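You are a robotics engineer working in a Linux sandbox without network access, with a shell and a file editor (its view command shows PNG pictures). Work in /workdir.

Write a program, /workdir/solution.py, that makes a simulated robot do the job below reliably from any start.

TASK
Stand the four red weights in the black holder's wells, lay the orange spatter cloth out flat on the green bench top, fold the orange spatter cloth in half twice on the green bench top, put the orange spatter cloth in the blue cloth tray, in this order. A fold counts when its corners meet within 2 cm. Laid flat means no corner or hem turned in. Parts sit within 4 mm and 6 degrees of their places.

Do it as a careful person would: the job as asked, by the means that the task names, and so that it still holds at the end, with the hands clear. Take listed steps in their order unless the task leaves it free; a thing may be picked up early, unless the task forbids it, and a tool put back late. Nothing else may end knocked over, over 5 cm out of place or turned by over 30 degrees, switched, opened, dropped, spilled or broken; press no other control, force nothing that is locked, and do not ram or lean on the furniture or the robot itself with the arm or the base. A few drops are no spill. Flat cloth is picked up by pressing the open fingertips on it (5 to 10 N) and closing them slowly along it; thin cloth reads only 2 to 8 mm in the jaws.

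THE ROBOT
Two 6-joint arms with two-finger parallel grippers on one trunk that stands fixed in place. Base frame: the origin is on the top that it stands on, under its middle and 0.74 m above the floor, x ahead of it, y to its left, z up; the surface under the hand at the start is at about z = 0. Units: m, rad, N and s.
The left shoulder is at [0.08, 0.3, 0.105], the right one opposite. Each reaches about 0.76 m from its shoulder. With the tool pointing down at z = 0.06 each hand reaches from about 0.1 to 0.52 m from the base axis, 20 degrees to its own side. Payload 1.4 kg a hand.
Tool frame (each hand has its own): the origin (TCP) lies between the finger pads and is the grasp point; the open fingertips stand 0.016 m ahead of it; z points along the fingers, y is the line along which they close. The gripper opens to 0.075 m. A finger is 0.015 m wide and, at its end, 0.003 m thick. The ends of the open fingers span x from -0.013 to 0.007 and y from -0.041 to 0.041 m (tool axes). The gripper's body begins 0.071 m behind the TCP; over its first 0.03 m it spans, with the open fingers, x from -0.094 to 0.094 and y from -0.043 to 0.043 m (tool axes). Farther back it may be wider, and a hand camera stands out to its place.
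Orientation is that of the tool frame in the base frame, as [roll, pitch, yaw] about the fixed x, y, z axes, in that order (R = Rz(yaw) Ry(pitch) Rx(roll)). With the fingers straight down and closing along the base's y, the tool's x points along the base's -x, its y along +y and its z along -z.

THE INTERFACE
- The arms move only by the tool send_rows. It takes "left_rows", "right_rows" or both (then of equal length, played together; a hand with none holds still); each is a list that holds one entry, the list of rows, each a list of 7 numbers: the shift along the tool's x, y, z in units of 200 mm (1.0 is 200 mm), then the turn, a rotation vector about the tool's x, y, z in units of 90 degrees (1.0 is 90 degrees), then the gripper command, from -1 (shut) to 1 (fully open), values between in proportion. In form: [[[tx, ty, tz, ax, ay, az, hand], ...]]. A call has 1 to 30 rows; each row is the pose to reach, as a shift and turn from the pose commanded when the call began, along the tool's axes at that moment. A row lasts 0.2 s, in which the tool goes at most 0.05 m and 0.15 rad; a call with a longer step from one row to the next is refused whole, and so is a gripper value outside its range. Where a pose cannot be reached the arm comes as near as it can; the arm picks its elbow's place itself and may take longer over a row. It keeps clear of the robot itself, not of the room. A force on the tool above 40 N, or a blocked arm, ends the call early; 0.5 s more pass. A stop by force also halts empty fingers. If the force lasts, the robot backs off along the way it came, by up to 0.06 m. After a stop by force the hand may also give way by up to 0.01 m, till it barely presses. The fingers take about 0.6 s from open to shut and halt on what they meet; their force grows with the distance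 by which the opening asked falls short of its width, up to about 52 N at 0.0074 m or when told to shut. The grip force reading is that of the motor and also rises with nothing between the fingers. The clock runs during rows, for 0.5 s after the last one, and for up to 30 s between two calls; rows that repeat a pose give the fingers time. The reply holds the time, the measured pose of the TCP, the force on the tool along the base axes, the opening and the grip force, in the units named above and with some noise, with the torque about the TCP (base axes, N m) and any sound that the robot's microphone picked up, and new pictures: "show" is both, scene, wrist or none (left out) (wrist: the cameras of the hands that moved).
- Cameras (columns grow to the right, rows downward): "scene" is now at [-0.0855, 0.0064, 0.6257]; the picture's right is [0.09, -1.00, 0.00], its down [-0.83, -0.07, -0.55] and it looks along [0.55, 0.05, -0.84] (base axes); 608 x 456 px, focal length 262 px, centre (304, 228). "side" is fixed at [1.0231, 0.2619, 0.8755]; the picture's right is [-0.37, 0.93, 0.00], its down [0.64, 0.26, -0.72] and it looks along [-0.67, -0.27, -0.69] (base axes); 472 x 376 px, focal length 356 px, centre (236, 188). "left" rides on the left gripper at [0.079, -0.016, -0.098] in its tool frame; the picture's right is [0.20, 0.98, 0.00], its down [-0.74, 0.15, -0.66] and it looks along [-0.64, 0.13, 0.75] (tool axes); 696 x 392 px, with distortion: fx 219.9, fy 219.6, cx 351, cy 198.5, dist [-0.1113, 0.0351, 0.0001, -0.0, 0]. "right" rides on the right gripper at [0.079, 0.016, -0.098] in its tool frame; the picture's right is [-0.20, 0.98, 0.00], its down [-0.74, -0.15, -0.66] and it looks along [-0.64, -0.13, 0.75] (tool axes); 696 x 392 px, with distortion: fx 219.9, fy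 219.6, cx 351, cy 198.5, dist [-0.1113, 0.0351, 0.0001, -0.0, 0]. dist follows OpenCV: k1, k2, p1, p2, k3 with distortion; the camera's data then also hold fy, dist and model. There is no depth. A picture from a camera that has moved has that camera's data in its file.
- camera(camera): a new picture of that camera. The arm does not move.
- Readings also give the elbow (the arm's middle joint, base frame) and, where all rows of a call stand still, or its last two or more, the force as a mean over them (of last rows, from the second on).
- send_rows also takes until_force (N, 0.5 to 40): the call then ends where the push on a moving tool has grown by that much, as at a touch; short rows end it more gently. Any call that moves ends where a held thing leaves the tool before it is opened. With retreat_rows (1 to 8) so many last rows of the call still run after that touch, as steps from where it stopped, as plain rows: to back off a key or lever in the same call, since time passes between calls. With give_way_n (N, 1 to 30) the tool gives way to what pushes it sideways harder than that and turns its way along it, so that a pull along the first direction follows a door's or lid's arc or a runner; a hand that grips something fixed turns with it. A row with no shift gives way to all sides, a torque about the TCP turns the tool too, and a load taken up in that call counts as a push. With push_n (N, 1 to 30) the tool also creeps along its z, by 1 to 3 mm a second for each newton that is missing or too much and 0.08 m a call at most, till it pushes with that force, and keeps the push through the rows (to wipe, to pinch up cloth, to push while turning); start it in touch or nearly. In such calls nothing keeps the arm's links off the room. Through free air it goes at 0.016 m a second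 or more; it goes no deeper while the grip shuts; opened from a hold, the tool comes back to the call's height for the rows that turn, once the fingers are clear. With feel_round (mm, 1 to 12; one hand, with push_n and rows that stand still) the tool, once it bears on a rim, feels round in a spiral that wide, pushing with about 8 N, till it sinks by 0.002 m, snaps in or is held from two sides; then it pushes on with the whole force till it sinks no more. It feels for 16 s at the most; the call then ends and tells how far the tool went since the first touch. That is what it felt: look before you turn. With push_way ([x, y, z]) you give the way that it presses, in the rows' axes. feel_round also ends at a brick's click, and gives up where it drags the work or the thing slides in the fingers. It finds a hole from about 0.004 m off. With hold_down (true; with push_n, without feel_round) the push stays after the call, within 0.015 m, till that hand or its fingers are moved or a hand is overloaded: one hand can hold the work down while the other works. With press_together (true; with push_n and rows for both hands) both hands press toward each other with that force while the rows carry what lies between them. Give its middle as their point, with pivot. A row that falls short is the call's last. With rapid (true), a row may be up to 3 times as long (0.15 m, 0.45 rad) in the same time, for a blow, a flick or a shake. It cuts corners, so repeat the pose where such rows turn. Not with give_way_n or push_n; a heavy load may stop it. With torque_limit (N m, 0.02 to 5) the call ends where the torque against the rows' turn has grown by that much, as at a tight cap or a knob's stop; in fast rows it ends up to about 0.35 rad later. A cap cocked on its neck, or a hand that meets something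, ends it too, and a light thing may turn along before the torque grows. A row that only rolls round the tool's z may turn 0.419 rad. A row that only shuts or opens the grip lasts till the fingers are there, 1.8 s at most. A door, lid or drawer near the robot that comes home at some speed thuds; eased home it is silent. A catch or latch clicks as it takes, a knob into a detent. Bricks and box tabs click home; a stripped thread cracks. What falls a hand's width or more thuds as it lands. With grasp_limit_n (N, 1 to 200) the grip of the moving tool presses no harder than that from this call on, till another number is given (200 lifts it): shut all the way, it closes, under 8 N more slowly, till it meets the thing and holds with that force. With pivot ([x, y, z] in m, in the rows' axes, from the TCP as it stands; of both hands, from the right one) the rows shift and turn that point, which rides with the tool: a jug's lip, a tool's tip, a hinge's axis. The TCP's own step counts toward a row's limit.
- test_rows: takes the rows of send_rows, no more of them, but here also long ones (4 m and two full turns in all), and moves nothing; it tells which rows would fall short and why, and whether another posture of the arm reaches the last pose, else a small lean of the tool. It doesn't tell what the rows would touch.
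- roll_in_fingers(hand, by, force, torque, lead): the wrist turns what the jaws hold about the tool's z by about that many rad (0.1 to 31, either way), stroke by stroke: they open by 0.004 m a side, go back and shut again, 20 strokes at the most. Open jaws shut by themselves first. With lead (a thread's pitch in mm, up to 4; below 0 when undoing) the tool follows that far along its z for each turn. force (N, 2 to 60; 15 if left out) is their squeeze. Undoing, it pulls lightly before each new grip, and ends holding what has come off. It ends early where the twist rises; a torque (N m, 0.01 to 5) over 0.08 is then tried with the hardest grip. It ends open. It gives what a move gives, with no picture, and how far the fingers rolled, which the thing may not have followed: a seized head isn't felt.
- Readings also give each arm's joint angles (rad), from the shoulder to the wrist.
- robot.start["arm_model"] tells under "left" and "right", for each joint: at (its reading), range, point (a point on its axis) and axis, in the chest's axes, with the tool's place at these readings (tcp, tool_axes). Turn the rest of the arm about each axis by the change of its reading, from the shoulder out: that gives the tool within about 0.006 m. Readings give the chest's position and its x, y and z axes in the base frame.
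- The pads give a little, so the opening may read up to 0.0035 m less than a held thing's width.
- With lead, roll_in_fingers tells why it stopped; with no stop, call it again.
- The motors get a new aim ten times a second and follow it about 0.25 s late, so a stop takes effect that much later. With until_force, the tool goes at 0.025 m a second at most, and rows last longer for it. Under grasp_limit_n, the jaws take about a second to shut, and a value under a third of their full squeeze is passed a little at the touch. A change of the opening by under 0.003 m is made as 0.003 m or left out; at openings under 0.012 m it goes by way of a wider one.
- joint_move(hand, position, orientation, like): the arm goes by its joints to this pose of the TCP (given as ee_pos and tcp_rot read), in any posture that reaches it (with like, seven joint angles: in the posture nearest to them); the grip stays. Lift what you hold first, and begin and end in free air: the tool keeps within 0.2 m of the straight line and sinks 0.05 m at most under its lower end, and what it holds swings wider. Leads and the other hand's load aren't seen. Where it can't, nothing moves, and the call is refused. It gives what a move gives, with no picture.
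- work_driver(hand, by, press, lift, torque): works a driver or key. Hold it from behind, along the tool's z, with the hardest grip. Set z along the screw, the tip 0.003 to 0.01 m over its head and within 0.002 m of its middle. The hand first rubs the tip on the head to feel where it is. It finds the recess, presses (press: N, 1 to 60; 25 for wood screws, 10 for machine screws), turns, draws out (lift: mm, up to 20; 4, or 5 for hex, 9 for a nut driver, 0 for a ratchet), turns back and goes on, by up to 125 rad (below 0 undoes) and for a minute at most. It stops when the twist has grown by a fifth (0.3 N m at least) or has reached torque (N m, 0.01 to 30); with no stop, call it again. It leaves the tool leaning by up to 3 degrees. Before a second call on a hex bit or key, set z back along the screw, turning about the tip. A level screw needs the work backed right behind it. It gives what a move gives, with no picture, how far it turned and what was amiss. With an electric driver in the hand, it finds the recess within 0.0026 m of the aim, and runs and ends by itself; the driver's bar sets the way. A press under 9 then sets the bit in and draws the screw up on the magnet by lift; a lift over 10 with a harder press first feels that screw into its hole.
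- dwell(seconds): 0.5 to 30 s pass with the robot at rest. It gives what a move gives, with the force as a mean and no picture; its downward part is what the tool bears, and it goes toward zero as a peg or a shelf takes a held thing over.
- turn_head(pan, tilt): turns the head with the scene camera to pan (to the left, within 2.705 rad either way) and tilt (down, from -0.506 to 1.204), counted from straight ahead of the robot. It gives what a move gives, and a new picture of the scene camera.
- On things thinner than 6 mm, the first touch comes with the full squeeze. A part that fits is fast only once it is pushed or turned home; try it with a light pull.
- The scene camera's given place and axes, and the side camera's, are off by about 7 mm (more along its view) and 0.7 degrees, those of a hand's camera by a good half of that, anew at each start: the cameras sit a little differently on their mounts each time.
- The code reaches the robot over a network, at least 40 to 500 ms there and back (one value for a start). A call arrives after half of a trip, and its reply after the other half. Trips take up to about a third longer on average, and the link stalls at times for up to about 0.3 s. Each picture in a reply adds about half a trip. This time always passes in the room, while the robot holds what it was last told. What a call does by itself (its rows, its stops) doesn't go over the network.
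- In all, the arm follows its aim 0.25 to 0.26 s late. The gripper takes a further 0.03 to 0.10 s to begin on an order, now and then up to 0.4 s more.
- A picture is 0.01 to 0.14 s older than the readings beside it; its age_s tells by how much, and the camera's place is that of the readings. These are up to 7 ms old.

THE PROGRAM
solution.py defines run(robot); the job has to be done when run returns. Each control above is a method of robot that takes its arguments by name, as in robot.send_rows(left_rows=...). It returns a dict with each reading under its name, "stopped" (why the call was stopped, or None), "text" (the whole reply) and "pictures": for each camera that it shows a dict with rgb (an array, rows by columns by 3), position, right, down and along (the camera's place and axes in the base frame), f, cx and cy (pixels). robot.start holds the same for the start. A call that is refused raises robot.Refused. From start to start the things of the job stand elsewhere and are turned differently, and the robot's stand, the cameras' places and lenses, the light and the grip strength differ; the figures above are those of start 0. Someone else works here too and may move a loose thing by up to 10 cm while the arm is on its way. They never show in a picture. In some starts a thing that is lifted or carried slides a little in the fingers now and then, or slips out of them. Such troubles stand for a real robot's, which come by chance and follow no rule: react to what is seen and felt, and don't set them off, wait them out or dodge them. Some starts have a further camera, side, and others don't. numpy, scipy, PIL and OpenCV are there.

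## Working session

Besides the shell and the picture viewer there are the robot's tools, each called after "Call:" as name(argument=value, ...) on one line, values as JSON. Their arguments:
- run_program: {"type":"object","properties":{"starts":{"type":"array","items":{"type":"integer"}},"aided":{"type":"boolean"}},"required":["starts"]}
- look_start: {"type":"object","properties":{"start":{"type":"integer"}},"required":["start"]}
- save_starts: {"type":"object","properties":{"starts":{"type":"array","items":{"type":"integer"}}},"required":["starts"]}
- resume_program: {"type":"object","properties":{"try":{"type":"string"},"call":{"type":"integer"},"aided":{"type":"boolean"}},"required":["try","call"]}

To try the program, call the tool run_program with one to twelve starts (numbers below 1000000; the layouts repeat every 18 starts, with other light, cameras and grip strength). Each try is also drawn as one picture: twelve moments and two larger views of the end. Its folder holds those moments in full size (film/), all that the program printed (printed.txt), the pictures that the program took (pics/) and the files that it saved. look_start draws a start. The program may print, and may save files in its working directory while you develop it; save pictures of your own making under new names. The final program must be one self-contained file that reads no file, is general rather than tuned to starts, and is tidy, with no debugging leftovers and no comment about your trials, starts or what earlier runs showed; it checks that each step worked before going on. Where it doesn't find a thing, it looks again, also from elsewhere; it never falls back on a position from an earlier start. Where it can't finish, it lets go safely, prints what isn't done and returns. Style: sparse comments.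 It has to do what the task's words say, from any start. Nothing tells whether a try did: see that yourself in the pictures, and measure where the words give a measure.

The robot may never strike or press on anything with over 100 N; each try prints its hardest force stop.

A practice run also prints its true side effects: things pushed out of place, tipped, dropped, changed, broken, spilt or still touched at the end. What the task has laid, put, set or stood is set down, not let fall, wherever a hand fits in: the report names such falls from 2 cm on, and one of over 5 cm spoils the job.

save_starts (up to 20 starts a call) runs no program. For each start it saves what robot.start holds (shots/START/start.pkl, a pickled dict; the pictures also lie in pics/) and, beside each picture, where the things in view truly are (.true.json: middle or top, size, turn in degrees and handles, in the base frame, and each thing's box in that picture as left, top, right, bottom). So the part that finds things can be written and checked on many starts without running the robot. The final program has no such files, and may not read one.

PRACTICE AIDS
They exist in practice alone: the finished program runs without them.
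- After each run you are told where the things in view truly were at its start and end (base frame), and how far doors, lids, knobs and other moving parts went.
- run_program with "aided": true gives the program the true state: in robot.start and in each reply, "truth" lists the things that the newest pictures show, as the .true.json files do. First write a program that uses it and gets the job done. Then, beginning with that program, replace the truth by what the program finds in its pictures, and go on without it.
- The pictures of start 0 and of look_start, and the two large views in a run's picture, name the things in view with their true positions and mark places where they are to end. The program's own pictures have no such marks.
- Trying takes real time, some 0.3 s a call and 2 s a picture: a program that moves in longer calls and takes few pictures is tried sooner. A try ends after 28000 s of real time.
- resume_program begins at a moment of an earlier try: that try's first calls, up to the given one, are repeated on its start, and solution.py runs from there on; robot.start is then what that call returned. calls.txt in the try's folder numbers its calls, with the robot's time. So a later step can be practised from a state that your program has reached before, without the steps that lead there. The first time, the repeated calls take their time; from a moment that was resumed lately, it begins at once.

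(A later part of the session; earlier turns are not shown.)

```bash
cd /workdir; cat src/3_setup.py src/4_weights.py
```

```text
# ---------------------------------------------------------------- calibration and survey

FINGERTIPS = np.array([[.0065, -.0395, TIP], [.0065, .0395, TIP]])


class Bench:
    """Where the holder and the tray stand, and the calibration that rests on them."""

    def __init__(self, rig):
        self.rig = rig
        self.view = self.holder = self.tray = self.edge = self.holder_arm = self.tray_arm = None

    def calibrate(self):
        rig = self.rig
        for arm in rig.arms:
            p = arm.pose[0]
            rig.anchor(arm, at(p, .14), tool(arm.heading(p), .2))
        for heading, tilt in ((1.45, 1.), (1.1, .9), (1.7, 1.1)):
            rig.park(*rig.arms, heading=heading)
            view = View(rig.call('turn_head', pan=0., tilt=tilt)['pictures']['scene'])
            if self.calibrate_scene(view) and self.calibrate_lenses() and self.calibrate_arms():
                return
        raise Unfinished('the holder and the tray could not be measured')

    def calibrate_scene(self, view):
        rough = find_box(view, HOLDER), find_box(view, TRAY)
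        if rough[0] is None or rough[1] is None:
            return False

        def sights(x):
            seen = view.corrected(x[:6])
            boxes = [(HOLDER, x[6:9]), (TRAY, x[9:])] + [(PLATE, at(arm.base - .001, 0)) for arm in self.rig.arms]
            return [(seen, box_outline(box, pose, view.place)) for box, pose in boxes]

        spread = np.r_[[.012] * 3, .007, .007, .012, [.03, .03, .1] * 2]
        x, counts = fit_outlines(sights, np.r_[np.zeros(6), rough[0], rough[1]], spread, (8, 4, 2))
        self.rig.scene_error, self.holder, self.tray = x[:6], x[6:9], x[9:]
        self.view = view.corrected(x[:6])
        self.holder_arm, self.tray_arm = sorted(self.rig.arms, key=lambda arm: norm(arm.base - self.holder[:2]))
        self.edge = self.far_edge(self.view)
        return min(counts[:2]) >= 25

    @staticmethod
    def far_edge(view):
        chart = Chart(view, 0., .002, (.3, -.25), (.85, .25))
        green = cv2.morphologyEx((chart['green'] > .5).astype(np.uint8), cv2.MORPH_OPEN, np.ones((7, 7)))
        return chart.low[0] + chart.cell * np.percentile((green * np.arange(green.shape[1])).max(1), 60)

    def plain_views(self, arm):
        """Poses in which both fingertips stand out against the bench or the tray, the best first."""
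        chart = Chart(self.view)
        headings, reaches = (x.ravel() for x in np.meshgrid(np.arange(-1.3, .55, .1) * -arm.side, np.arange(.2, .37, .02)))
        out = towards(headings).T
        spots = arm.base + reaches[:, None] * out
        room = np.min([sum(chart.room(chart[colour] > .5, spots + .03 * out + side * across(out))
                           for colour in ('green', 'blue')) for side in (-.06, .06)], 0)
        return [(at(spots[k], .075), tool(headings[k])) for k in np.argsort(-room)]

    def calibrate_lenses(self):
        rig = self.rig
        waiting = {arm: self.plain_views(arm) for arm in rig.arms}
        for k in (0, 4, 12):
            rig.move({arm: rig.route(arm, *poses[k]) for arm, poses in waiting.items()}, look=True)
            waiting = {arm: poses for arm, poses in waiting.items() if not self.calibrate_lens(arm, rig.views[arm])}
            if not waiting:
                return True
        return False

    @staticmethod
    def calibrate_lens(arm, view):
        tips = view.hand[0] + FINGERTIPS @ view.hand[1].T
        pixels = [find_fingertip(view, expected) for expected in view.project(tips)]
        if pixels[0] is None or pixels[1] is None:
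            return False
        fit = least_squares(lambda x: np.r_[(view.project(tips - x) - pixels).ravel(), 80 * x], np.zeros(3))
        if np.abs(fit.fun).max() > 2.5:
            return False
        arm.lens_place = arm.lens_place + view.hand[1].T @ fit.x
        return True

    def calibrate_arms(self):
        rig = self.rig
        targets = {self.tray_arm: (TRAY, self.tray), self.holder_arm: (HOLDER, self.holder)}
        views = {arm: [] for arm in rig.arms}
        for back, aside, z, lean, swivel in ((.04, -.03, .12, .1, .7), (.03, 0, .1, 0., 0.), (.01, 0, .1, .45, 0.),
                                             (.04, .08, .12, .1, -.8)):
            plans = {}
            for arm, (_, pose) in targets.items():
                out = unit(pose[:2] - arm.base)
                reach = np.clip(norm(pose[:2] - arm.base) - back, .19, .33)
                p = at(arm.base + reach * out - arm.side * aside * across(out), z)
                R = tool(arm.heading(p), lean, -arm.side * swivel)
                plans[arm] = [Step(p, R)] if views[arm] else rig.route(arm, p, R)
            rig.move(plans, look=True, rest=2)
            for arm in rig.arms:
                views[arm].append(rig.views[arm])
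        return all([self.calibrate_joints(arm, views[arm], *targets[arm]) for arm in rig.arms])

    @staticmethod
    def calibrate_joints(arm, views, box, pose):
        eyes = []
        for view in views:
            view.mount(arm)
            eyes.append(view.place)

        def sights(x):
            for view, eye in zip(views, eyes):
                view.mount(arm, x[:9])
                yield view, box_outline(box, x[9:], eye)

        spread = np.r_[.012, .01, .01, .06, .04, .04, [.004] * 3, .0012, .0012, .004]
        x, counts = fit_outlines(sights, np.r_[np.zeros(9), pose], spread, (14, 8, 4, 2), search=40)
        if sorted(counts)[1] < 18:
            return False
        arm.error = x[:9]
        return True

    def survey(self):
        """A scene picture, in which the holder and the tray are found anew if they have moved."""
        view = self.view = self.rig.look()
        self.holder, self.tray = (self.follow(view, box, pose) for box, pose in self.boxes)
        return view

    @staticmethod
    def follow(view, box, pose):
        def fit(guess):
            return fit_outlines(lambda x: [(view, box_outline(box, x, view.place))], guess, np.array([.01, .01, .05]), (4, 2))

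        x, count = fit(pose)
        if count[0] >= 40:
            return x if norm(x[:2] - pose[:2]) > .003 else pose
        rough = find_box(view, box)
        if rough is not None:
            x, again = fit(rough)
            if again[0] > max(25, count[0] + 10):
                return x
        return pose

    @property
    def wells(self):
        return wells_of(self.holder)

    @property
    def boxes(self):
        return (HOLDER, self.holder), (TRAY, self.tray)

    @property
    def obstacles(self):
        return [(self.holder, HOLDER.top[0], .052), (self.tray, TRAY.top[0], TRAY.height)]

    def room(self, points):
        return min(outside(pose, size, points).min() for pose, size, _ in self.obstacles)

    def lane(self, margin):
        """The range of y between the holder and the tray, less a margin on each side as far as there is room."""
        spans = sorted(square(pose, pose[2], size)[:, 1].tolist() for pose, size, _ in self.obstacles)
        low, high = max(spans[0]), min(spans[1])
        return min(low + margin, (low + high) / 2), max(high - margin, (low + high) / 2)


# ---------------------------------------------------------------- weights

CARRY_HEIGHT = .037


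class Weights:
    """Stands the weights in the wells, one at a time, guided by the hand's camera."""

    def __init__(self, rig, bench):
        self.rig, self.bench, self.arm = rig, bench, bench.holder_arm
        self.seated, self.tried = set(), []
        self.foot = self.lean = None

    def stand_all(self):
        rig = self.rig
        for _ in range(24):
            rig.park(*rig.arms)
            found = self.find(self.bench.survey(), 20)
            wells = self.bench.wells
            self.seated = {k for k in self.seated if any(norm(xy - wells[k]) < .02 for xy in found)}
            if len(self.seated) == 4:
                return
            try:
                loose = self.loose(found) or self.search()
                if loose:
                    xy = min(loose, key=lambda xy: norm(xy - self.bench.holder[:2]) + .1 * self.tries_at(xy))
                    self.fetch(xy, found)
            except Stopped:
                rig.rise(self.arm)
        raise Unfinished('not all weights stand in the wells')

    def find(self, view, least):
        found = []
        for blob in view.blobs('red', least):
            high, low = (np.median(view.on_level(blob, z), 0) for z in (.02, .01))
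            if norm(low - self.bench.holder[:2]) < .6:
                found.append(high if self.on_holder(high) else low)
        return found

    def on_holder(self, xy):
        return outside(self.bench.holder, HOLDER.top[0], xy) < .008

    def tries_at(self, xy):
        return sum(norm(xy - other) < .025 for other in self.tried)

    def loose(self, found):
        return [xy for xy in found if all(norm(xy - self.bench.wells[k]) > .02 for k in self.seated)]

    def search(self):
        arm = self.arm
        for heading in (-.5, 0., .5, 1.):
            heading *= -arm.side
            step = at(arm.base + .36 * towards(heading), .15), tool(heading, .3)
            loose = self.loose(self.find(self.rig.go(arm, *self.rig.route(arm, *step), look=True), 60))
            if loose:
                return loose
        return []

    def axes_at(self, xy):
        """The hand's axes, swivelled where its camera would meet the arm's base."""
        arm = self.arm
        options = [tool(arm.heading(xy) + swivel * arm.side, self.lean) for swivel in (0, -.5, .5, -1., 1., -1.4, 1.4)]
        inner = at(xy - .008 * unit(xy - arm.base), KNOB_HEIGHT)
        return next((R for R in options if arm.has_room(inner, R)), options[0])

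    def hand_at(self, xy, z, back=0.):
        R = self.axes_at(xy)
        return at(xy, z) - back * R[:, 2], R

    def holding_at(self, xy, z):
        R = self.axes_at(xy)
        return at(xy, z) - R @ self.foot, R

    def lean_for(self, xy):
        for self.lean in np.arange(.07, 1.9, .07):
            if all(self.arm.reaches(*self.hand_at(xy + .01 * unit(xy - self.arm.base), z)) for z in (.03, .09)):
                return
        raise Unfinished('a weight is out of reach')

    def fetch(self, xy, found):
        rig, arm, tries = self.rig, self.arm, self.tries_at(xy)
        self.tried.append(xy)
        for attempt in range(4):
            self.lean_for(xy)
            steps = rig.route(arm, *self.hand_at(xy, KNOB_HEIGHT, .055))
            view = rig.go(arm, *steps[-1 if attempt else 0:], Step(jaw=.052), look=True)
            near = self.loose(self.find(view, 120))
            if not near:
                return
            xy, aimed = min(near, key=lambda other: norm(other - xy)), xy
            if norm(xy - aimed) < .015:
                break
        else:
            return
        wells = self.bench.wells
        if self.on_holder(xy):
            if not self.check(view, norm(wells - xy).argmin()):
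                self.pull_out(xy, *posture_of(view, xy, WELL_FLOOR), tries)
            return
        foot, count = self.foot_in(view, xy)
        if count < 12 or count < 15 and tries % 2:
            centre, axis = posture_of(view, xy, 0.)
            if axis[2] < .5:
                return self.stand_up(centre, axis)
        others = [other for other in found + near if norm(other - xy) > .03]
        rest = np.mean(self.loose(others) + [xy], 0)
        free = [k for k in set(range(4)) - self.seated if arm.reaches(*self.hand_at(wells[k], KNOB_HEIGHT + WELL_FLOOR))]
        if not self.grip(foot):
            return
        if free:
            k = max(free, key=lambda k: norm(wells[k] - rest))
            self.carry(wells[k], others)
            self.seat(k)
        else:
            self.set_aside()

    def pull_out(self, xy, centre, axis, tries):
        """Takes a weight off the holder: by its disc if it lies, by its knob if it is wedged in a well."""
        if (axis[2] < .7) != (tries % 3 == 2):
            self.close_on(centre, axis, 200.)
            self.foot = self.arm.goal[1].T @ (at(centre, WELL_FLOOR) - self.arm.pose[0])
            return self.set_aside() if self.arm.width > DISC_HEIGHT else self.release()
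        for lean in .01, 0., -.01:
            if self.grip(at(xy + lean * unit(xy - self.arm.base), WELL_FLOOR + .004), .005):
                return self.set_aside()

    def stand_up(self, centre, axis):
        """Lifted by its knob in a light grip, a lying weight swings upright."""
        rig, arm = self.rig, self.arm
        try:
            self.close_on(centre + .034 * axis, axis, 4.5)
            p, inward = arm.goal[0], at(-.025 * unit(axis[:2]), 0)
            rig.go(arm, Step(at(p + inward / 2, .058), pace=.01), Step(at(p + inward, .062), pace=.01), Step(rows=3),
                   Step(at(p + inward, .045), pace=.006), rest=2)
        finally:
            rig.grip([arm], [.045, .045], 200.)
        self.release()

    def close_on(self, point, axis, force):
        """Shuts the fingers' ends on a point of a fallen weight, across its axis."""
        arm = self.arm
        roll = wrap(2 * (bearing(axis) - arm.heading(point))) / 2
        options = [tool(arm.heading(point), lean, roll + more) for lean in np.arange(0, .9, .1) for more in (0, -np.pi, np.pi)]
        R = next((R for R in options if all(arm.reaches(point - back * R[:, 2], R) for back in (0., .05))), options[0])
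        self.rig.go(arm, Step(point - .06 * R[:, 2], R, .058), rest=0)
        self.approach(point - .009 * R[:, 2], R)
        self.rig.grip([arm], [0.] * 3, force)

    @staticmethod
    def foot_in(view, xy):
        """A standing weight's foot, and how well it fits; its size in the picture tells how far the arm has sagged."""
        foot, count = fit_outlines(lambda x: [(view, disc_outline(x, view.place))], at(xy, .003), np.array([.008, .008, .004]),
                                   (6, 4, 2), search=10)
        return foot + (view.place - foot) * (np.clip(foot[2], -.001, .011) - foot[2]) / (view.place[2] - foot[2]), count[0]

    def approach(self, goal, R):
        aim = goal
        for _ in range(2):
            self.rig.go(self.arm, Step(aim - .025 * R[:, 2], R), Step(aim, pace=.01), rest=2)
            miss = goal - self.arm.pose[0]
            if norm(miss) < .0035:
                break
            aim = aim + miss

    def grip(self, foot, tolerance=.0025):
        rig, arm = self.rig, self.arm
        self.approach(*self.hand_at(foot[:2], foot[2] + KNOB_HEIGHT))
        rig.go(arm, Step(jaw=.02, rows=3), Step(jaw=0., rows=3))
        p, R = arm.pose
        self.foot = R.T @ (foot - p) * [1, 0, 1]
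        if abs(arm.width - KNOB_WIDTH) > tolerance:
            self.release()
            return False
        return True

    def carry(self, goal, others):
        """Goes round the other things, low over the bench, and over them only if there is no way round."""
        arm, view = self.arm, self.bench.view
        start = arm.pose[0][:2]
        cloth = np.argwhere(view.masks['orange'][::3, ::3])[:, ::-1] * 3.
        things = np.vstack([view.on_level(cloth, .02), np.reshape(others, (-1, 2))])
        things = things[norm(things - start) < .5]
        wanted = min(.044, norm(things - start).min(initial=1.) - .002)
        inner = min(.18, norm(np.array([start, goal]) - arm.base).min() - .012)
        grid = np.mgrid[-.2:.21:.02, -.2:.21:.02].reshape(2, -1).T + (start + goal) / 2
        paths = [[goal]] + [[via, goal] for via in grid[np.argsort(norm(grid - start) + norm(grid - goal))]]
        for path in paths:
            if all(gap_to_path(things, a, b) > wanted and gap_to_path(arm.base[None], a, b) > inner
                   and arm.reaches(*self.holding_at(b, CARRY_HEIGHT)) for a, b in zip([start] + path, path)):
                z = CARRY_HEIGHT
                break
        else:
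            path, z = [goal], .062
        self.rig.go(arm, Step(arm.goal[0] + UP * (z - (arm.goal[0] + arm.goal[1] @ self.foot)[2]), pace=.015),
                    *(Step(*self.holding_at(xy, z), pace=.025) for xy in path))
        if arm.width < KNOB_WIDTH / 2:
            raise Stopped('the weight slipped out')

    def set_aside(self):
        rig, arm = self.rig, self.arm
        chart = Chart(self.bench.view)
        spots = np.array([arm.base + reach * towards(heading)
                          for reach in (.24, .3, .36, .42) for heading in np.arange(-1.1, 1.15, .1)])
        spot = spots[np.argmax(np.minimum(chart.room(chart['green'] > .5, spots), .06) - .05 * norm(spots - arm.pose[0][:2]))]
        self.carry(spot, self.bench.wells[list(self.seated)])
        rig.go(arm, Step(*self.holding_at(spot, 0.), press=7., pace=.008), rest=3)
        self.release()

    def release(self):
        p, R = self.arm.goal
        return self.rig.go(self.arm, Step(press=0., rows=2), Step(jaw=min(OPEN, self.arm.width + .024), rows=4), Step(p + .015 * UP, pace=.01),
                           Step(p + .015 * UP - .03 * R[:, 2]), look=True)

    def holder_in(self, view):
        """The wells' floors as this picture shows them."""
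        guess = np.r_[self.bench.holder, 0.]
        x, count = fit_outlines(lambda x: [(view, box_outline(HOLDER, x[:3], view.place, x[3]))], guess,
                                np.array([.004, .004, .015, .002]), (8, 4, 2))
        x = x if count[0] >= 12 else guess
        return np.c_[wells_of(x), np.full(4, x[3] + WELL_FLOOR)]

    def offset(self, view, k):
        """From the held weight's foot to the floor of its well; None if it does not hang upright."""
        well = self.holder_in(view)[k]
        p, R = view.hand
        foot, count = fit_outlines(lambda x: [(view, disc_outline(x, view.place))], p + R @ self.foot, .003, (5, 3, 2),
                                   search=16)
        if count[0] >= 10:
            self.foot = R.T @ (foot - p)
        return well - (p + R @ self.foot) if count[0] >= 7 else None

    def seat(self, k):
        """Each correction comes down the same way again, so that the joints' friction repeats itself."""
        rig, arm = self.rig, self.arm
        depth, out = HOLDER.height - WELL_FLOOR, unit(self.bench.wells[k] - arm.base)
        aim, R = self.holding_at(self.bench.wells[k], HOLDER.height + .006)
        swing, lead = at(.006 * across(out), .02), at(.0013 * out + .0005 * arm.side * across(out), 0)
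        looks = misses = 0
        while looks < 8 and misses < 3:
            view = rig.go(arm, Step(aim + swing, R, press=0.), Step(aim + .012 * UP, pace=.005), Step(aim, pace=.005),
                          rest=2, look=True)
            offset = self.offset(view, k)
            if offset is None:
                break
            offset = offset + lead
            aim = aim + offset + (depth + .005) * UP
            if norm(offset[:2]) > .0011 + .0002 * looks or offset[2] > -depth - .0015:
                looks += 1
                continue
            seated = arm.pose[0] + offset
            rig.go(arm, Step(arm.goal[0] + at(offset[:2] / 2, offset[2]), pace=.005), rest=2)
            pushed = arm.pose[0] - seated
            if pushed[2] < .4 * depth:
                self.check(self.release(), k)
                return
            looks, misses = 0, misses + 1
            lead[:2] += np.clip(pushed[:2] / 3, -.0012, .0012)
            self.straighten()
        self.set_aside()

    def straighten(self):
        """A weight that has met a well's rim hangs tilted; pressing it on the holder's middle rights it."""
        arm = self.arm
        p, R = self.holding_at(self.bench.holder[:2], HOLDER.height)
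        self.rig.go(arm, Step(at(arm.goal[0], p[2] + .018), pace=.01), Step(p + .018 * UP, R, pace=.02),
                    Step(p, pace=.006), Step(press=7., rows=2), Step(rows=2), Step(p + .02 * UP, press=0., pace=.01))

    def check(self, view, k):
        """An upright weight fills its well with red, but for the part that its knob hides."""
        well = self.holder_in(view)[k]
        xy, count = fit_outlines(lambda x: [(view, disc_outline(at(x, well[2]), view.place, sunk=True))],
                                 well[:2], .004, (5, 3))
        chart = Chart(view, well[2] + DISC_HEIGHT, .0005, xy - .03, xy + .03)
        red = chart.points(np.argwhere(chart['red'] > .5)[:, ::-1]) - xy
        if count[0] >= 12 and norm(xy - well[:2]) < .004 and .55 < len(red) * chart.cell ** 2 / (np.pi * DISC_RADIUS ** 2) < .96:
            if norm(red.mean(0) - .005 * unit(view.place[:2] - xy)) < .003:
                self.seated.add(k)
        return k in self.seated
```

```bash
cd /workdir/dev; ls; cat build.sh trace.py e_all.py e_fall.py resume.py ed.py; cat sum.py
```

```text
_state.py
build.sh
cal.pkl
chain.py
cl.py
cs.sh
debug.py
e_all.py
e_c1.py
e_c10.py
e_c11.py
e_c12.py
e_c2.py
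e_c3.py
e_c4.py
e_c5.py
e_c6.py
e_c7.py
e_c8.py
e_c9.py
e_cal.py
e_fall.py
e_lim.py
e_map.py
e_map2.py
e_map3.py
e_p1.py
e_w.py
ed.py
kin.py
l.py
lay.py
lib0.py
mont.py
mt.py
off.py
resume.py
show.sh
sol.py
src_035
src_037
src_w_ok
sum.py
t1.py
t10.py
t2.py
t3.py
t4.py
t5.py
t6.py
t7.py
t8.py
t9.py
t_ap2.py
t_ap3.py
t_apex.py
t_bow.py
t_bow2.py
t_chk.py
t_chk2.py
t_col.py
t_corner.py
t_ctx.py
t_disc.py
t_dr.py
t_dr2.py
t_f1.py
t_f2.py
t_fake.py
t_grip.py
t_hand.py
t_heap2.py
t_heaps.py
t_hover.py
t_kite.py
t_knot.py
t_m.py
t_m2.py
t_nc.py
t_off.py
t_plan.py
t_post.py
t_prof.py
t_sc.py
t_seat.py
t_seen.py
t_seq.py
t_sheet.py
t_smoke.py
t_smoke2.py
t_stop.py
t_stow.py
t_tips.py
t_top.py
trace.py
truths.py
vis0.py
#!/bin/bash
cd /workdir; cat src/*.py > dev/sol.py
if [ -n "$1" ]; then cat src/*.py dev/debug.py "$@" > solution.py; else cat src/*.py > solution.py; fi
python3 -m py_compile solution.py && date
def trace(cls, *names):
    def fmt(x):
        if isinstance(x, View): return 'view'
        if isinstance(x, Arm): return x.name
        if isinstance(x, (list, tuple)): return '[' + ' '.join(fmt(y) for y in x[:6]) + ']'
        if isinstance(x, np.ndarray): return str(x) if x.size <= 12 else 'arr%s' % (x.shape,)
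        if isinstance(x, float): return '%.4g' % x
        return '.' if isinstance(x, (Sheet, Patch, dict)) else str(x)[:60]
    for name in names:
        def make(f, name):
            def g(self, *a, **k):
                dbg('>', name, fmt(a), k or '')
                r = f(self, *a, **k)
                if r is not None: dbg('<', name, fmt(r))
                return r
            return g
        setattr(cls, name, make(getattr(cls, name), name))
_f = fit_outlines
def fit_outlines(*a, **k):
    x, c = _f(*a, **k); dbg('  fit', x, c); return x, c
_rec = Rig.rise
def _recover(self, *a, **k):
    import sys; dbg('RECOVER', sys.exc_info()[1]); return _rec(self, *a, **k)
Rig.rise = _recover
trace(Weights, 'fetch', 'seat', 'check', 'set_aside', 'search', 'straighten', 'pull_out')
trace(Cloth, 'set_down', 'shift', 'slide', 'spread', 'hem_corners', 'take_tip', 'take', 'take_far_end', 'take_apex', 'lay_out', 'fold_once', 'strip_place', 'fold_again', 'lay_fold', 'stow', 'draw_back', 'line_up')
trace(Hands, 'stretch', 'let_go')
_sinit = Stopped.__init__
def _si(self, *a): _sinit(self, *a); dbg('!! Stopped', *a)
Stopped.__init__ = _si
def _found(self, r):
    tag('find f%d' % self.folds)
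    _LOG[-1]['extra'] = dict(edge=self.bench.edge, folds=self.folds, holder=self.bench.holder, tray=self.bench.tray)
    c, o = tcloth()
    if c is not None:
        d = norm(c[:, None] - c)
        dbg('   TRUE', np.round(c, 3).tolist(), o, 'gaps', np.round(np.sort(d[np.triu_indices(4, 1)]) * 1000).astype(int))
after(Cloth, 'find', _found)
after(Sheet, '__init__', lambda s, r, v, p: dbg('   SHEET c', s.centre, 'yaw %.2f' % s.yaw, 'd', s.depths, 'w', s.widths, 'flaw %.4f' % s.flaw, 'area %.3f' % (p.area / CLOTH_SIDE ** 2)))
after(Hands, 'stretch', lambda s, r, *a: snap(s.rig, 'stretch %.3f' % r))
after(Hands, 'hover', lambda s, r, *a: tag('hover'))
def _pinched(self, arms):
    dbg('   held', [(a.name, round(a.width, 4)) for a in arms])
before(Hands, 'confirm', _pinched)
def _grips(self, grips, *a, **k):
    c, o = tcloth()
    for arm, (p, R) in grips.items():
        dbg('   PINCH', arm.name, p, 'facing', self.facing.get(arm), 'head %.2f' % bearing(-R[:, 0]), 'z', R[:, 2], '' if c is None else np.round(norm(c[:, :2] - p), 3))
before(Hands, 'pinch', _grips)
_lk = Rig.look
def _look(self, arm=None):
    import sys
    r = _lk(self, arm); n = sys._getframe(1).f_code.co_name
    if n != 'survey':
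        tag(n); c, o = tcloth()
        if c is not None: dbg('   true', n, np.round(c, 3).tolist())
    return r
Rig.look = _look
after(Bench, 'calibrate', lambda b, r: dbg('CAL holder', b.holder, 'tray', b.tray, 'edge', b.edge, [(a.name, np.round(np.degrees(a.error[:6]), 1).tolist()) for a in b.rig.arms]))
after(Weights, 'stand_all', lambda w, r: dbg('WEIGHTS', [np.round(t['centre'], 4).tolist() for t in truth('weight')], w.bench.wells.round(4).tolist()))
_n = [0]
def _limit(self, *a):
    _n[0] += 1
    if _n[0] > LIMIT or _T['t'] > TMAX: raise Unfinished('debug limit')
before(Cloth, 'advance', _limit)
LIMIT = 24; TMAX = 620
after(Cloth, 'lay_out', lambda *a: 0)
_nh = Cloth.near_hem
def _near(patch, y):
    h = _nh(patch, y); dbg('   hem', np.round(h * 1000).astype(int), 'area %.2f' % (patch.area / CLOTH_SIDE ** 2)); return h
Cloth.near_hem = staticmethod(_near)
_dr = Sheet.drift
def _drift(self, view, boxes):
    try: alt = _dr(self, view, [])
    except Stopped: alt = None
    r = _dr(self, view, boxes); dbg('   DRIFT', r, 'cloth only', alt, 'hand', view.hand[0]); return r
Sheet.drift = _drift
after(Sheet, 'turned_in', lambda s, r, v, k: dbg('   TURNED', k, round(1000 * r)))
def _caller(names):
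    import sys
    f = sys._getframe()
    while f:
        if f.f_code.co_name in names: return f.f_code.co_name
        f = f.f_back
def _touched(self, r, grips, *a):
    for arm, (p, R) in grips.items():
        q, Q = arm.pose; dbg('   PRESSED', arm.name, 'miss', np.round(1000 * (p - (q + self.toe(Q))[:2]), 1), 'aim shift', np.round(1000 * (r[arm][0] - p), 1))
    if _caller(('fold_once', 'fold_again')): snap(self.rig, 'pressed')
after(Hands, 'press_on', _touched)
def _pinch_done(self, r, *a, **k):
    if _caller(('fold_once', 'fold_again', 'stow')): snap(self.rig, 'pinched')
after(Hands, 'pinch', _pinch_done)
before(Cloth, 'lay_fold', lambda s, *a: snap(s.rig, 'hanging'))
def _resumed_run(robot):
    rig, bench = resumed(robot); cloth = Cloth(rig, bench); cloth.folds = _STATE['extra'].get('folds', 0)
    for a in rig.arms: a.adrift = False
    global TMAX; TMAX += _T['t']
    cloth.put_away(); print('Done.')
run = guarded(_resumed_run if '_STATE' in globals() else run)

_TRAYS = [[0.287, 0.364], [0.263, 0.353], [0.286, 0.501], [0.323, 0.399], [0.325, 0.366], [0.339, 0.357], [0.274, 0.555], [0.32, 0.396], [0.377, 0.435], [0.351, 0.439], [0.293, 0.488], [0.357, 0.269], [0.334, 0.397], [0.295, 0.495], [0.33, 0.337], [0.36, 0.459], [0.318, 0.458], [0.389, 0.381]]
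def layout():
    t = [t for t in _T['truth'] if t['name'] == 'cloth tray'][0]['top'][:2]
    return int(norm(np.array(_TRAYS) - t).argmin())
def near_truth(arm):
    t = min(truth('weight'), key=lambda t: norm(np.array(t['centre'][:2]) - arm.pose[0][:2])); return np.round(t['centre'], 3).tolist(), t['tilt']
_po = posture_of
def posture_of(view, xy, g):
    c, a = _po(view, xy, g); t = min(truth('weight'), key=lambda t: norm(np.array(t['centre'][:2]) - xy))
    dbg('   POSTURE', c, 'tilt %.0f head %.0f' % (np.degrees(np.arccos(a[2])), np.degrees(bearing(a))), 'true', t['tilt'], 'err', np.round(1000 * (c + .017 * a - t['centre']))); return c, a
trace(Weights, 'stand_up', 'close_on')
after(Weights, 'release', lambda w, r: dbg('   released', near_truth(w.arm)))
_sa = Weights.stand_all
_done = []
def _topple(self):
    if not _done:
        _done.append(1); rig, arm = self.rig, self.arm
        rig.park(*rig.arms); view = self.bench.survey(); k = layout(); rnd = np.random.default_rng(k)
        if k in TOPPLE:
            found = sorted(self.find(view, 20), key=lambda xy: norm(xy - arm.base))
            for j, xy in enumerate(found[:2]):
              try:
                self.lean_for(xy); self.lean = max(self.lean, .7)
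                view = rig.go(arm, *rig.route(arm, *self.hand_at(xy, KNOB_HEIGHT, .055)), Step(jaw=.052), look=True)
                xy = min(self.find(view, 120), key=lambda o: norm(o - xy))
                if not self.grip(self.foot_in(view, xy)[0], .005): continue
                spot = self.bench.holder[:2] + rnd.uniform(-.04, .04, 2) if j else xy
                spot = arm.base + min(norm(spot - arm.base), .3) * unit(spot - arm.base)
                p = at(spot, .075 if j else .06); R = tool(arm.heading(p) + rnd.uniform(-1.3, 1.3), -.7)
                rig.go(arm, Step(at(arm.goal[0], .11)), Step(at(p, .11), tool(arm.heading(p), .1)), Step(at(p, .11), R), Step(p, R), Step(jaw=.06, rows=2), Step(rows=4), Step(at(p, .12)), look=True)
                dbg('TOPPLED', near_truth(arm))
              except Stopped: rig.rise(arm)
    return _sa(self)
Weights.stand_all = _topple
TOPPLE = (0, 9, 10, 13)
TMAX = 860; LIMIT = 40
"""usage: resume.py TRY CALL files...   builds solution.py with the state after that call embedded"""
import sys, pickle, base64, zlib, subprocess, numpy as np
d, n = '/workdir/runs/' + sys.argv[1], int(sys.argv[2])
L = pickle.load(open(d + '/log.pkl', 'rb'))
e = [e for e in L['log'] if e['n'] == n][0]
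def plain(x):
    if isinstance(x, dict): return {k: plain(v) for k, v in x.items() if k not in ('rgb', 'text')}
    if isinstance(x, (list, tuple)): return [plain(v) for v in x]
    if isinstance(x, np.ndarray): return x.tolist()
    if isinstance(x, np.generic): return x.item()
    return x
# the aim is updated after the call returns: take the state logged at the beginning of the next call if there is one
nxt = [x for x in L['log'] if x['n'] == n + 1]
arms = e.get('after') or (nxt[0]['arms'] if nxt and nxt[0]['name'] == 'camera' else e['arms'])
assert e['name'] == 'camera' or 'after' in e or (nxt and nxt[0]['name'] == 'camera'), 'resume at a camera call'
st = plain(dict(start=L['start'], arms=arms, scene_error=e['scene_error'], holder=L['holder'], tray=L['tray'], n=n, extra=e.get('extra', {})))
open('/workdir/dev/_state.py', 'w').write('\n_STATE = ' + repr(st) + '''
_START = _STATE['start']
def resumed(robot):
    class R: start = _START
    rig = Rig(R); rig.robot = robot
    for a in rig.arms:
        for k, v in _STATE['arms'][a.name].items():
            setattr(a, k, tuple(np.array(x) for x in v) if k == 'aim' else np.array(v) if isinstance(v, list) else v)
    rig.scene_error = np.array(_STATE['scene_error']); _T['n'] = _STATE['n']
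    b = Bench(rig); b.holder, b.tray = np.array(_STATE['holder']), np.array(_STATE['tray'])
    b.holder_arm, b.tray_arm = sorted(rig.arms, key=lambda arm: norm(arm.base - b.holder[:2]))
    b.view = rig.look(); b.edge = _STATE['extra'].get('edge') or b.far_edge(b.view)
    for a in rig.arms: a.obstacles = b.obstacles
    return rig, b
''')
subprocess.run(['/workdir/dev/build.sh', 'dev/_state.py'] + sys.argv[3:])
def edit(p, *pairs):
    p='/workdir/'+p; s=open(p).read()
    for a,b in pairs:
        assert s.count(a)==1,(p,a,s.count(a)); s=s.replace(a,b)
    open(p,'w').write(s)
def between(p, a, b, new):
    p='/workdir/'+p; s=open(p).read(); i=s.index(a); j=s.index(b,i) if b else len(s)
    open(p,'w').write(s[:i]+new+s[j:])
"""one line per cloth round"""
import sys,re,glob
for d in sorted(sum((glob.glob('/workdir/runs/'+a) for a in sys.argv[1:]),[]),key=lambda d:int(d.split('start')[-1])):
    out=[];cur=None
    for l in open(d+'/dbg.txt'):
        m=re.match(r'\[(\d+) (\d+)\]\s+(.*)',l)
        if not m: continue
        n,t,s=m.groups()
        if s.startswith('SHEET'):
            f=[float(x) for x in re.findall(r'-?\d*\.\d*',s)]
            cur=['%s/%ss'%(n,t),'d%d/%d w%d/%d f%d a%d'%(*[1000*x for x in f[3:8]],100*f[8])+tr]; out.append(cur)
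        elif s.startswith('TRUE'):
            g=re.findall(r'\d+',s.split('gaps')[1]); tr=' (%s %s)'%(g[0],g[1]) if int(g[1])<100 else ''
            if int(g[3])<60: tr=' (%s..%s)'%(g[0],g[-1])
            if int(g[-1])<100: tr=' (max %s)'%g[-1]
        elif cur is None: continue
        elif s.startswith('> '):
            k=s.split()[1]
            if k in('take_tip','take_far_end','take_apex','lay_out','fold_once','fold_again','stow','draw_back','slide','line_up'): cur.append({'take_tip':'tip','take_far_end':'end','take_apex':'apex','lay_out':'LAY','fold_once':'F1','fold_again':'F2','draw_back':'back'}.get(k,k))
        elif s.startswith('< hem_corners'): cur.append('hem')
        elif s.startswith('< stretch'): cur.append('%.2f'%float(s.split()[2]))
        elif s.startswith('hem'):
            h=[int(x) for x in re.findall(r'\d+',s.split(']')[0])]; cur.append('[%d-%d]'%(min(h),max(h)))
        elif s.startswith('!! Stopped'): cur.append('!'+s[11:75].replace('stopped in row','row').replace('the force on the tool passed its limit at 40 N','FORCE').split('(the r')[0]+'!')
    print('==',d[-11:])
    for o in out: print(' '.join(o))
```

```bash
cd /workdir/dev; cat debug.py off.py; cat t_f2.py; cat t_top.py t_seq.py
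```

```text
# ================================================================ development only
import pickle as _pk, time as _tm, traceback as _tb
_LOG = []; _OUT = open('dbg.txt', 'w'); _T = {'t': 0., 'truth': None, 'n': 0}
np.set_printoptions(suppress=True, linewidth=200, precision=4)
def dbg(*a):
    print('[%d %.0f]' % (_T['n'], _T['t']), *a, file=_OUT, flush=True)
def truth(word):
    return [t for t in (_T['truth'] or []) if word in t['name']]
def tcloth():
    t = truth('spatter')
    return (np.array(t[0]['own_corners']), t[0]['lies_open']) if t else (None, None)
_call = Rig.call
def _logged(self, name, **kw):
    r = _call(self, name, **kw)
    _T['n'] += 1; _T['t'] = r.get('t', _T['t'])
    if r.get('truth'): _T['truth'] = r['truth']
    st = {a.name: dict(q=a.q, goal_q=a.goal_q, error=a.error, lens_place=a.lens_place, lens_turn=a.lens_turn, way=a.way, aim=a.aim, jaw=a.jaw, press=a.press) for a in self.arms}
    _LOG.append(dict(n=_T['n'], name=name, kw={k: v for k, v in kw.items() if not k.endswith('_rows')}, reply=r, arms=st, scene_error=self.scene_error, wall=_tm.time()))
    if r.get('stopped'): dbg('STOPPED', r['stopped'])
    for k in r:
        if 'out of reach' in k: dbg('REACH', k[:5], r[k])
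    txt = r.get('text', '')
    for line in txt.split('\n'):
        if name not in ('camera', 'test_rows') and not line.startswith(('t:', 'left', 'right', 'chest', 'head', 'stopped')): dbg('TEXT', line)
    return r
Rig.call = _logged
def save_log(robot):
    _pk.dump(dict(start=robot.start, log=_LOG), open('log.pkl', 'wb'))
def guarded(f):
    def g(robot):
        _T['truth'] = robot.start.get('truth'); t0 = _tm.time()
        try:
            f(robot)
        except Exception:
            dbg(_tb.format_exc()); print(_tb.format_exc()[-400:])
        finally:
            dbg('real', round(_tm.time() - t0)); save_log(robot)
    return g
_BENCH = []
_binit = Bench.__init__
def _bi(self, rig): _binit(self, rig); _BENCH.append(self)
Bench.__init__ = _bi
_save = save_log
def save_log(robot):
    b = _BENCH[-1] if _BENCH else None
    extra = dict(holder=b.holder, tray=b.tray) if b else {}
    _pk.dump(dict(start=globals().get('_START', robot.start), log=_LOG, **extra), open('log.pkl', 'wb'))

_play = Rig.play
def _played(self, tracks, *a):
    try: _play(self, tracks, *a)
    finally:
        _LOG[-1]['after'] = {a.name: dict(q=a.q, goal_q=a.goal_q, error=a.error, lens_place=a.lens_place, lens_turn=a.lens_turn, way=a.way, aim=a.aim, jaw=a.jaw, press=a.press) for a in self.arms}
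    for a in tracks:
        if norm(a.pose[0] - a.goal[0]) > .014: dbg('SHORT', a.name, 'goal', a.goal[0], 'is', a.pose[0])
Rig.play = _played
def tag(t):
    _LOG[-1]['tag'] = '%d %s' % (_T['n'], t)
def snap(rig, t, cams=('scene',)):
    if not globals().get('SNAP', True): return
    views = rig.views
    for cam in cams:
        if cam == 'side' and 'side' not in globals().get('_START', rig.robot.start)['pictures']: continue
        rig.call('camera', camera=cam); tag(t)
    rig.views = views
    c, o = tcloth()
    if c is not None: dbg('   true', t, np.round(c, 3).tolist(), o)
def after(cls, name, f):
    g = getattr(cls, name)
    def h(self, *a, **k):
        r = g(self, *a, **k); f(self, r, *a, **k); return r
    setattr(cls, name, h)
def before(cls, name, f):
    g = getattr(cls, name)
    def h(self, *a, **k):
        f(self, *a, **k); return g(self, *a, **k)
    setattr(cls, name, h)
from sol import *
import sol,pickle,glob,os,sys
np.set_printoptions(suppress=True,linewidth=200,precision=4)
class Log:
    def __init__(s,d):
        L=pickle.load(open(d+'/log.pkl','rb')); s.start=L['start']; s.log=L['log']
        class R: start=L['start']
        s.holder,s.tray=L.get('holder'),L.get('tray')
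        s.rig=Rig(R)
    def pics(s,name):
        return [i for i,e in enumerate(s.log) if name in e['reply'].get('pictures',{})]
    def view(s,i,name,raw=False):
        e=s.log[i]
        if name in('scene','side'):
            v=View(e['reply']['pictures'][name]); return v if raw or name=='side' else v.corrected(e['scene_error'])
        a=getattr(s.rig,name); a.q=e['arms'][name]['q']
        if not raw:
            for k in('error','lens_place','lens_turn'): setattr(a,k,e['arms'][name][k])
        return View(e['reply']['pictures'][name],a)
    def truth(s,word,i=None):
        T=s.start['truth'] if i is None else s.log[i]['reply'].get('truth',[])
        return [t for t in T if word in t['name']]
def draw(v,outs,sc=1,flip=None):
    im=cv2.resize(v.rgb,None,fx=sc,fy=sc,interpolation=cv2.INTER_CUBIC) if sc!=1 else v.rgb.copy()
    for o in outs:
        for u in v.project(o if isinstance(o,np.ndarray) else o[1]):
            if np.abs(u).max()<5000: cv2.circle(im,tuple(np.round((u+.5)*sc-.5).astype(int)),1,(255,255,0),-1)
    return im[::-1,::-1].copy() if (hasattr(v,'q') if flip is None else flip) else im
def sheet(ims,cols,name='a',sc=1):
    if sc!=1: ims=[cv2.resize(i,None,fx=sc,fy=sc,interpolation=cv2.INTER_AREA) for i in ims]
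    H=max(i.shape[0] for i in ims);W=max(i.shape[1] for i in ims)
    M=np.zeros(((len(ims)+cols-1)//cols*H,cols*W,3),np.uint8)
    for k,i in enumerate(ims): M[k//cols*H:k//cols*H+i.shape[0],k%cols*W:k%cols*W+i.shape[1]]=i
    cv2.imwrite(f'/workdir/view/{name}.png',M[:,:,::-1])
def label(im,t):
    im=np.ascontiguousarray(im); cv2.putText(im,str(t),(4,16),0,.55,(255,255,0),1,cv2.LINE_AA); return im
def tagged(dirs,crop=None,cams=None,tags=None,sc=1,name='a',cols=None):
    rows=[]
    for d in dirs:
        L=Log(d); row=[]
        for i,e in enumerate(L.log):
            if 'tag' not in e or (tags and not any(e['tag'].startswith(t) for t in tags)): continue
            for cam in e['reply'].get('pictures',{}):
                if cams and cam not in cams: continue
                v=L.view(i,cam); im=v.rgb.copy()
                T=[t for t in e['reply'].get('truth',[]) if 'spatter' in t['name']]
                im=np.clip(im*(120/max(np.median(im[...,1]),60)),0,255).astype(np.uint8)
                P=v.project(np.array(T[0]['own_corners'])) if T else []
                if cam in('left','right'): im=im[::-1,::-1].copy(); P=np.array(im.shape[1::-1])-1-P if len(P) else P; box=(180,90,520,392)
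                elif cam=='scene': box=(134,60,474,362)
                else:
                    u=v.project(np.array([.36,0,.15])).astype(int); x=np.clip(u[0]-135,0,im.shape[1]-270); y=np.clip(u[1]-120,0,im.shape[0]-240); box=(x,y,x+270,y+240)
                k=340*sc/(box[2]-box[0]); im=cv2.resize(im[box[1]:box[3],box[0]:box[2]],None,fx=k,fy=k,interpolation=cv2.INTER_CUBIC if k>=1 else cv2.INTER_AREA)
                for j,p in enumerate(P):
                    if np.abs(p).max()<3000:
                        q=((p-box[:2]+.5)*k).astype(int); cv2.circle(im,tuple(q),1,(255,255,255),-1); cv2.putText(im,str(j),tuple(q+[3,-3]),0,.4,(255,255,255),1)
                row.append(label(im,d.split('start')[-1]+' '+e['tag']))
        rows.append(row)
    n=cols or max(map(len,rows))
    sheet([im for r in rows for im in r+[np.zeros((2,2,3),np.uint8)]*(-len(r)%n)],n,name)
from off import *
ims=[]
for d,ns in (('032_start4',(159,160)),('032_start1',(274,275,276)),('030_start16',None),('029_start16',None)):
    L=Log('/workdir/runs/'+d)
    print(d,[(e['n'],e.get('tag'),list(e['reply']['pictures'])) for e in L.log if e['reply'].get('pictures') and (not ns or e['n'] in ns)])
    for i,e in enumerate(L.log):
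        if ns and e['n'] not in ns: continue
        for cam in e['reply'].get('pictures',{}):
            if cam in('left','right'): ims.append(label(draw(L.view(i,cam),[]),'%s %d %s'%(d,e['n'],cam)))
sheet(ims[:6],2)
"""top views of the scene pictures: t_top.py RUN start:call ..."""
from off import *
def top(d,n,half=.25,cell=.0016):
    L=Log('/workdir/runs/'+d); i=[i for i,e in enumerate(L.log) if e['n']==n][0]
    v=L.view(i,'scene'); p=Patch(v); c=np.array([.36,np.percentile(p.points[:,1],[2,98]).mean()])
    ch=Chart(v,.002,cell,c-half,c+half); im=cv2.remap(v.rgb,ch.pixels,None,cv2.INTER_CUBIC)
    im=np.clip(im*(130/np.median(im[...,1])),0,255).astype(np.uint8)
    T=[t for t in L.log[i]['reply'].get('truth',[]) if 'spatter' in t['name']]
    if T:
        for q in ch.cells(np.array(T[0]['own_corners'])[:,:2]): cv2.circle(im,tuple(np.round(q).astype(int)),2,(255,255,255),-1)
    im=np.ascontiguousarray(im.transpose(1,0,2)[::-1,::-1])
    return label(im,'%s/%d %s'%(d[9:],n,'o%.2f'%T[0]['lies_open'] if T else ''))
if __name__=='__main__':
    sheet([top('%s_start%s'%(sys.argv[1],a.split(':')[0]),int(a.split(':')[1])) for a in sys.argv[2:]],5)
"""scene pictures in order: t_seq.py DIR:lo:hi[:tagprefix] ..."""
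from off import *
def seq(d,lo,hi,pre='',box=(124,50,484,380),k=.72,cams=('scene',)):
    L=Log('/workdir/runs/'+d); row=[]
    for i,e in enumerate(L.log):
        if not lo<=e['n']<=hi or pre and not any(p in e.get('tag','') for p in pre.split(',')): continue
        for cam in cams:
            if cam not in e['reply'].get('pictures',{}): continue
            v=L.view(i,cam); T=[t for t in e['reply'].get('truth',[]) if 'spatter' in t['name']]
            im=v.rgb.copy(); im=np.clip(im*(120/max(np.median(im[...,1]),60)),0,255).astype(np.uint8)
            P=v.project(np.array(T[0]['own_corners'])) if T else np.zeros((0,2)); b=box
            if cam in('left','right'): im=im[::-1,::-1].copy(); P=np.array(im.shape[1::-1])-1-P; b=(170,60,530,390)
            im=cv2.resize(im[b[1]:b[3],b[0]:b[2]],None,fx=k,fy=k,interpolation=cv2.INTER_AREA)
            for j,p in enumerate(P):
                if np.abs(p).max()<3000:
                    q=((p-b[:2]+.5)*k).astype(int); cv2.circle(im,tuple(q),1,(255,255,255),-1); cv2.putText(im,str(j),tuple(q+[3,-3]),0,.4,(255,255,255),1)
            row.append(label(im,'%s %s'%(d.split('start')[1],e.get('tag',e['n']))))
    return row
if __name__=='__main__':
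    ims=[]
    for a in sys.argv[1:]:
        a=a.split(':'); ims+=seq(a[0],int(a[1]),int(a[2]),*a[3:4],cams=a[4].split(',') if len(a)>4 else ('scene',))
    print(len(ims)); sheet(ims[:28],7)
```

```bash
cd /workdir/dev; python3 sum.py '040*' | cut -c1-150 | grep -E '==|F1|F2|stow|line_up|max'; cat ../shots/0/pics/*scene.true.json | head -c 2500
```

```text
== 40_start126
262/723s d414/415 w413/402 f5 a100 F1
== 40_start127
137/355s d415/412 w412/405 f5 a100 F1
156/400s d209/208 w418/420 f5 a51 (5 6) F2
178/456s d199/211 w211/204 f6 a25 (max 18) line_up
183/476s d215/205 w213/200 f8 a25 (max 18) line_up stow !the cloth is not in the fingers!
193/499s d209/199 w214/202 f12 a24 (max 18) line_up stow !the cloth is not in the fingers!
203/521s d209/192 w209/195 f8 a24 (max 17) line_up stow
215/550s d218/213 w228/218 f18 a26 (max 66) tip end !out of reach! 0.36 !left hand out of reach, approached as far as the arm can!
== 40_start128
140/403s d418/415 w408/410 f5 a101 F1
159/454s d200/209 w425/416 f10 a51 (10 17) F2
181/522s d214/200 w214/208 f13 a25 (max 35) line_up
186/544s d216/206 w214/205 f14 a25 (max 35) line_up stow !the cloth is not in the fingers!
197/570s d211/207 w217/205 f13 a25 (max 34) line_up stow
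210/602s d215/174 w201/190 f32 a20 (max 33) tip end !row 4 (left hand): the held thing left the tool; the !
221/631s d201/172 w211/162 f17 a20 (max 33) tip end !out of reach! !right hand out of reach, approached as far as the arm can! !right hand out of reac
== 40_start129
134/405s d417/413 w411/408 f5 a101 F1
153/463s d212/204 w415/418 f5 a50 (2 17) F2
175/530s d225/200 w246/206 f26 a26 (max 60) tip end 0.48 apex !right hand out of reach, approached as far as the arm can! !right hand out of reach, ap
== 40_start131
140/399s d408/414 w406/403 f6 a98 F1
159/449s d207/208 w417/419 f5 a51 (4 6) F2
180/509s d208/204 w212/202 f5 a25 (max 18) line_up
185/530s d212/208 w219/197 f7 a25 (max 16) tip end 0.45 end 0.55 apex 0.36 LAY [258-354] [250-302]
== 40_start132
== 40_start135
297/844s d417/417 w412/408 f6 a102 F1
== 40_start136
== 40_start137
== 40_start139
== 40_start140
108/276s d416/414 w409/409 f6 a100 F1
127/323s d209/209 w416/419 f4 a51 (6 10) F2
149/385s d208/217 w222/203 f19 a26 (max 40) tip end !out of reach! !right hand out of reach, approached as far as the arm can! !right hand out of reac
== 40_start143
289/722s d415/401 w405/406 f8 a98 F1
308/765s d212/211 w420/415 f5 a51 (9 17) F2
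330/819s d209/207 w212/198 f4 a25 (max 23) line_up
335/840s d209/210 w215/197 f6 a25 (max 23) line_up stow
347/870s d213/212 w208/169 f19 a21 (max 26)
{"time_s": 0.0, "things": [{"name": "red cloth weight", "centre": [0.548, -0.45, 0.023], "size": [0.04, 0.04, 0.046], "yaw": 55.0, "tilt": 0, "foot_top_z": [0.0, 0.046]}, {"name": "red cloth weight", "centre": [0.45, -0.443, 0.023], "size": [0.04, 0.04, 0.046], "yaw": -7.0, "tilt": 0, "foot_top_z": [0.0, 0.046], "box": [460, 196, 478, 213]}, {"name": "red cloth weight", "centre": [0.445, -0.352, 0.023], "size": [0.04, 0.04, 0.046], "yaw": 62.0, "tilt": 0, "foot_top_z": [0.0, 0.046], "box": [429, 195, 446, 212]}, {"name": "red cloth weight", "centre": [0.568, -0.256, 0.023], "size": [0.04, 0.04, 0.046], "yaw": -40.0, "tilt": 0, "foot_top_z": [0.0, 0.046], "box": [394, 163, 407, 179]}, {"name": "orange spatter cloth", "centre": [0.322, -0.056, 0.022], "corners": [[0.209, 0.06, 0.001], [0.328, -0.189, 0.001], [0.399, -0.179, 0.007], [0.275, 0.112, 0.007]], "top_z": 0.075, "own_corners": [[0.328, -0.189, 0.001], [0.403, -0.066, 0.002], [0.209, 0.06, 0.001], [0.334, -0.161, 0.05]], "lies_open": 0.19, "box": [276, 204, 384, 264]}, {"name": "green bench top", "top": [0.235, 0.0, 0.0], "size": [1.38, 0.72], "yaw": 90.0}, {"name": "cloth tray", "top": [0.287, 0.364, 0.004], "size": [0.272, 0.272], "yaw": 91.0}, {"name": "blue cloth tray", "centre": [0.287, 0.364, 0.015], "size": [0.28, 0.28, 0.03], "yaw": 91.0, "tilt": 0, "foot_top_z": [0.0, 0.03], "box": [112, 184, 246, 279]}]}
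```

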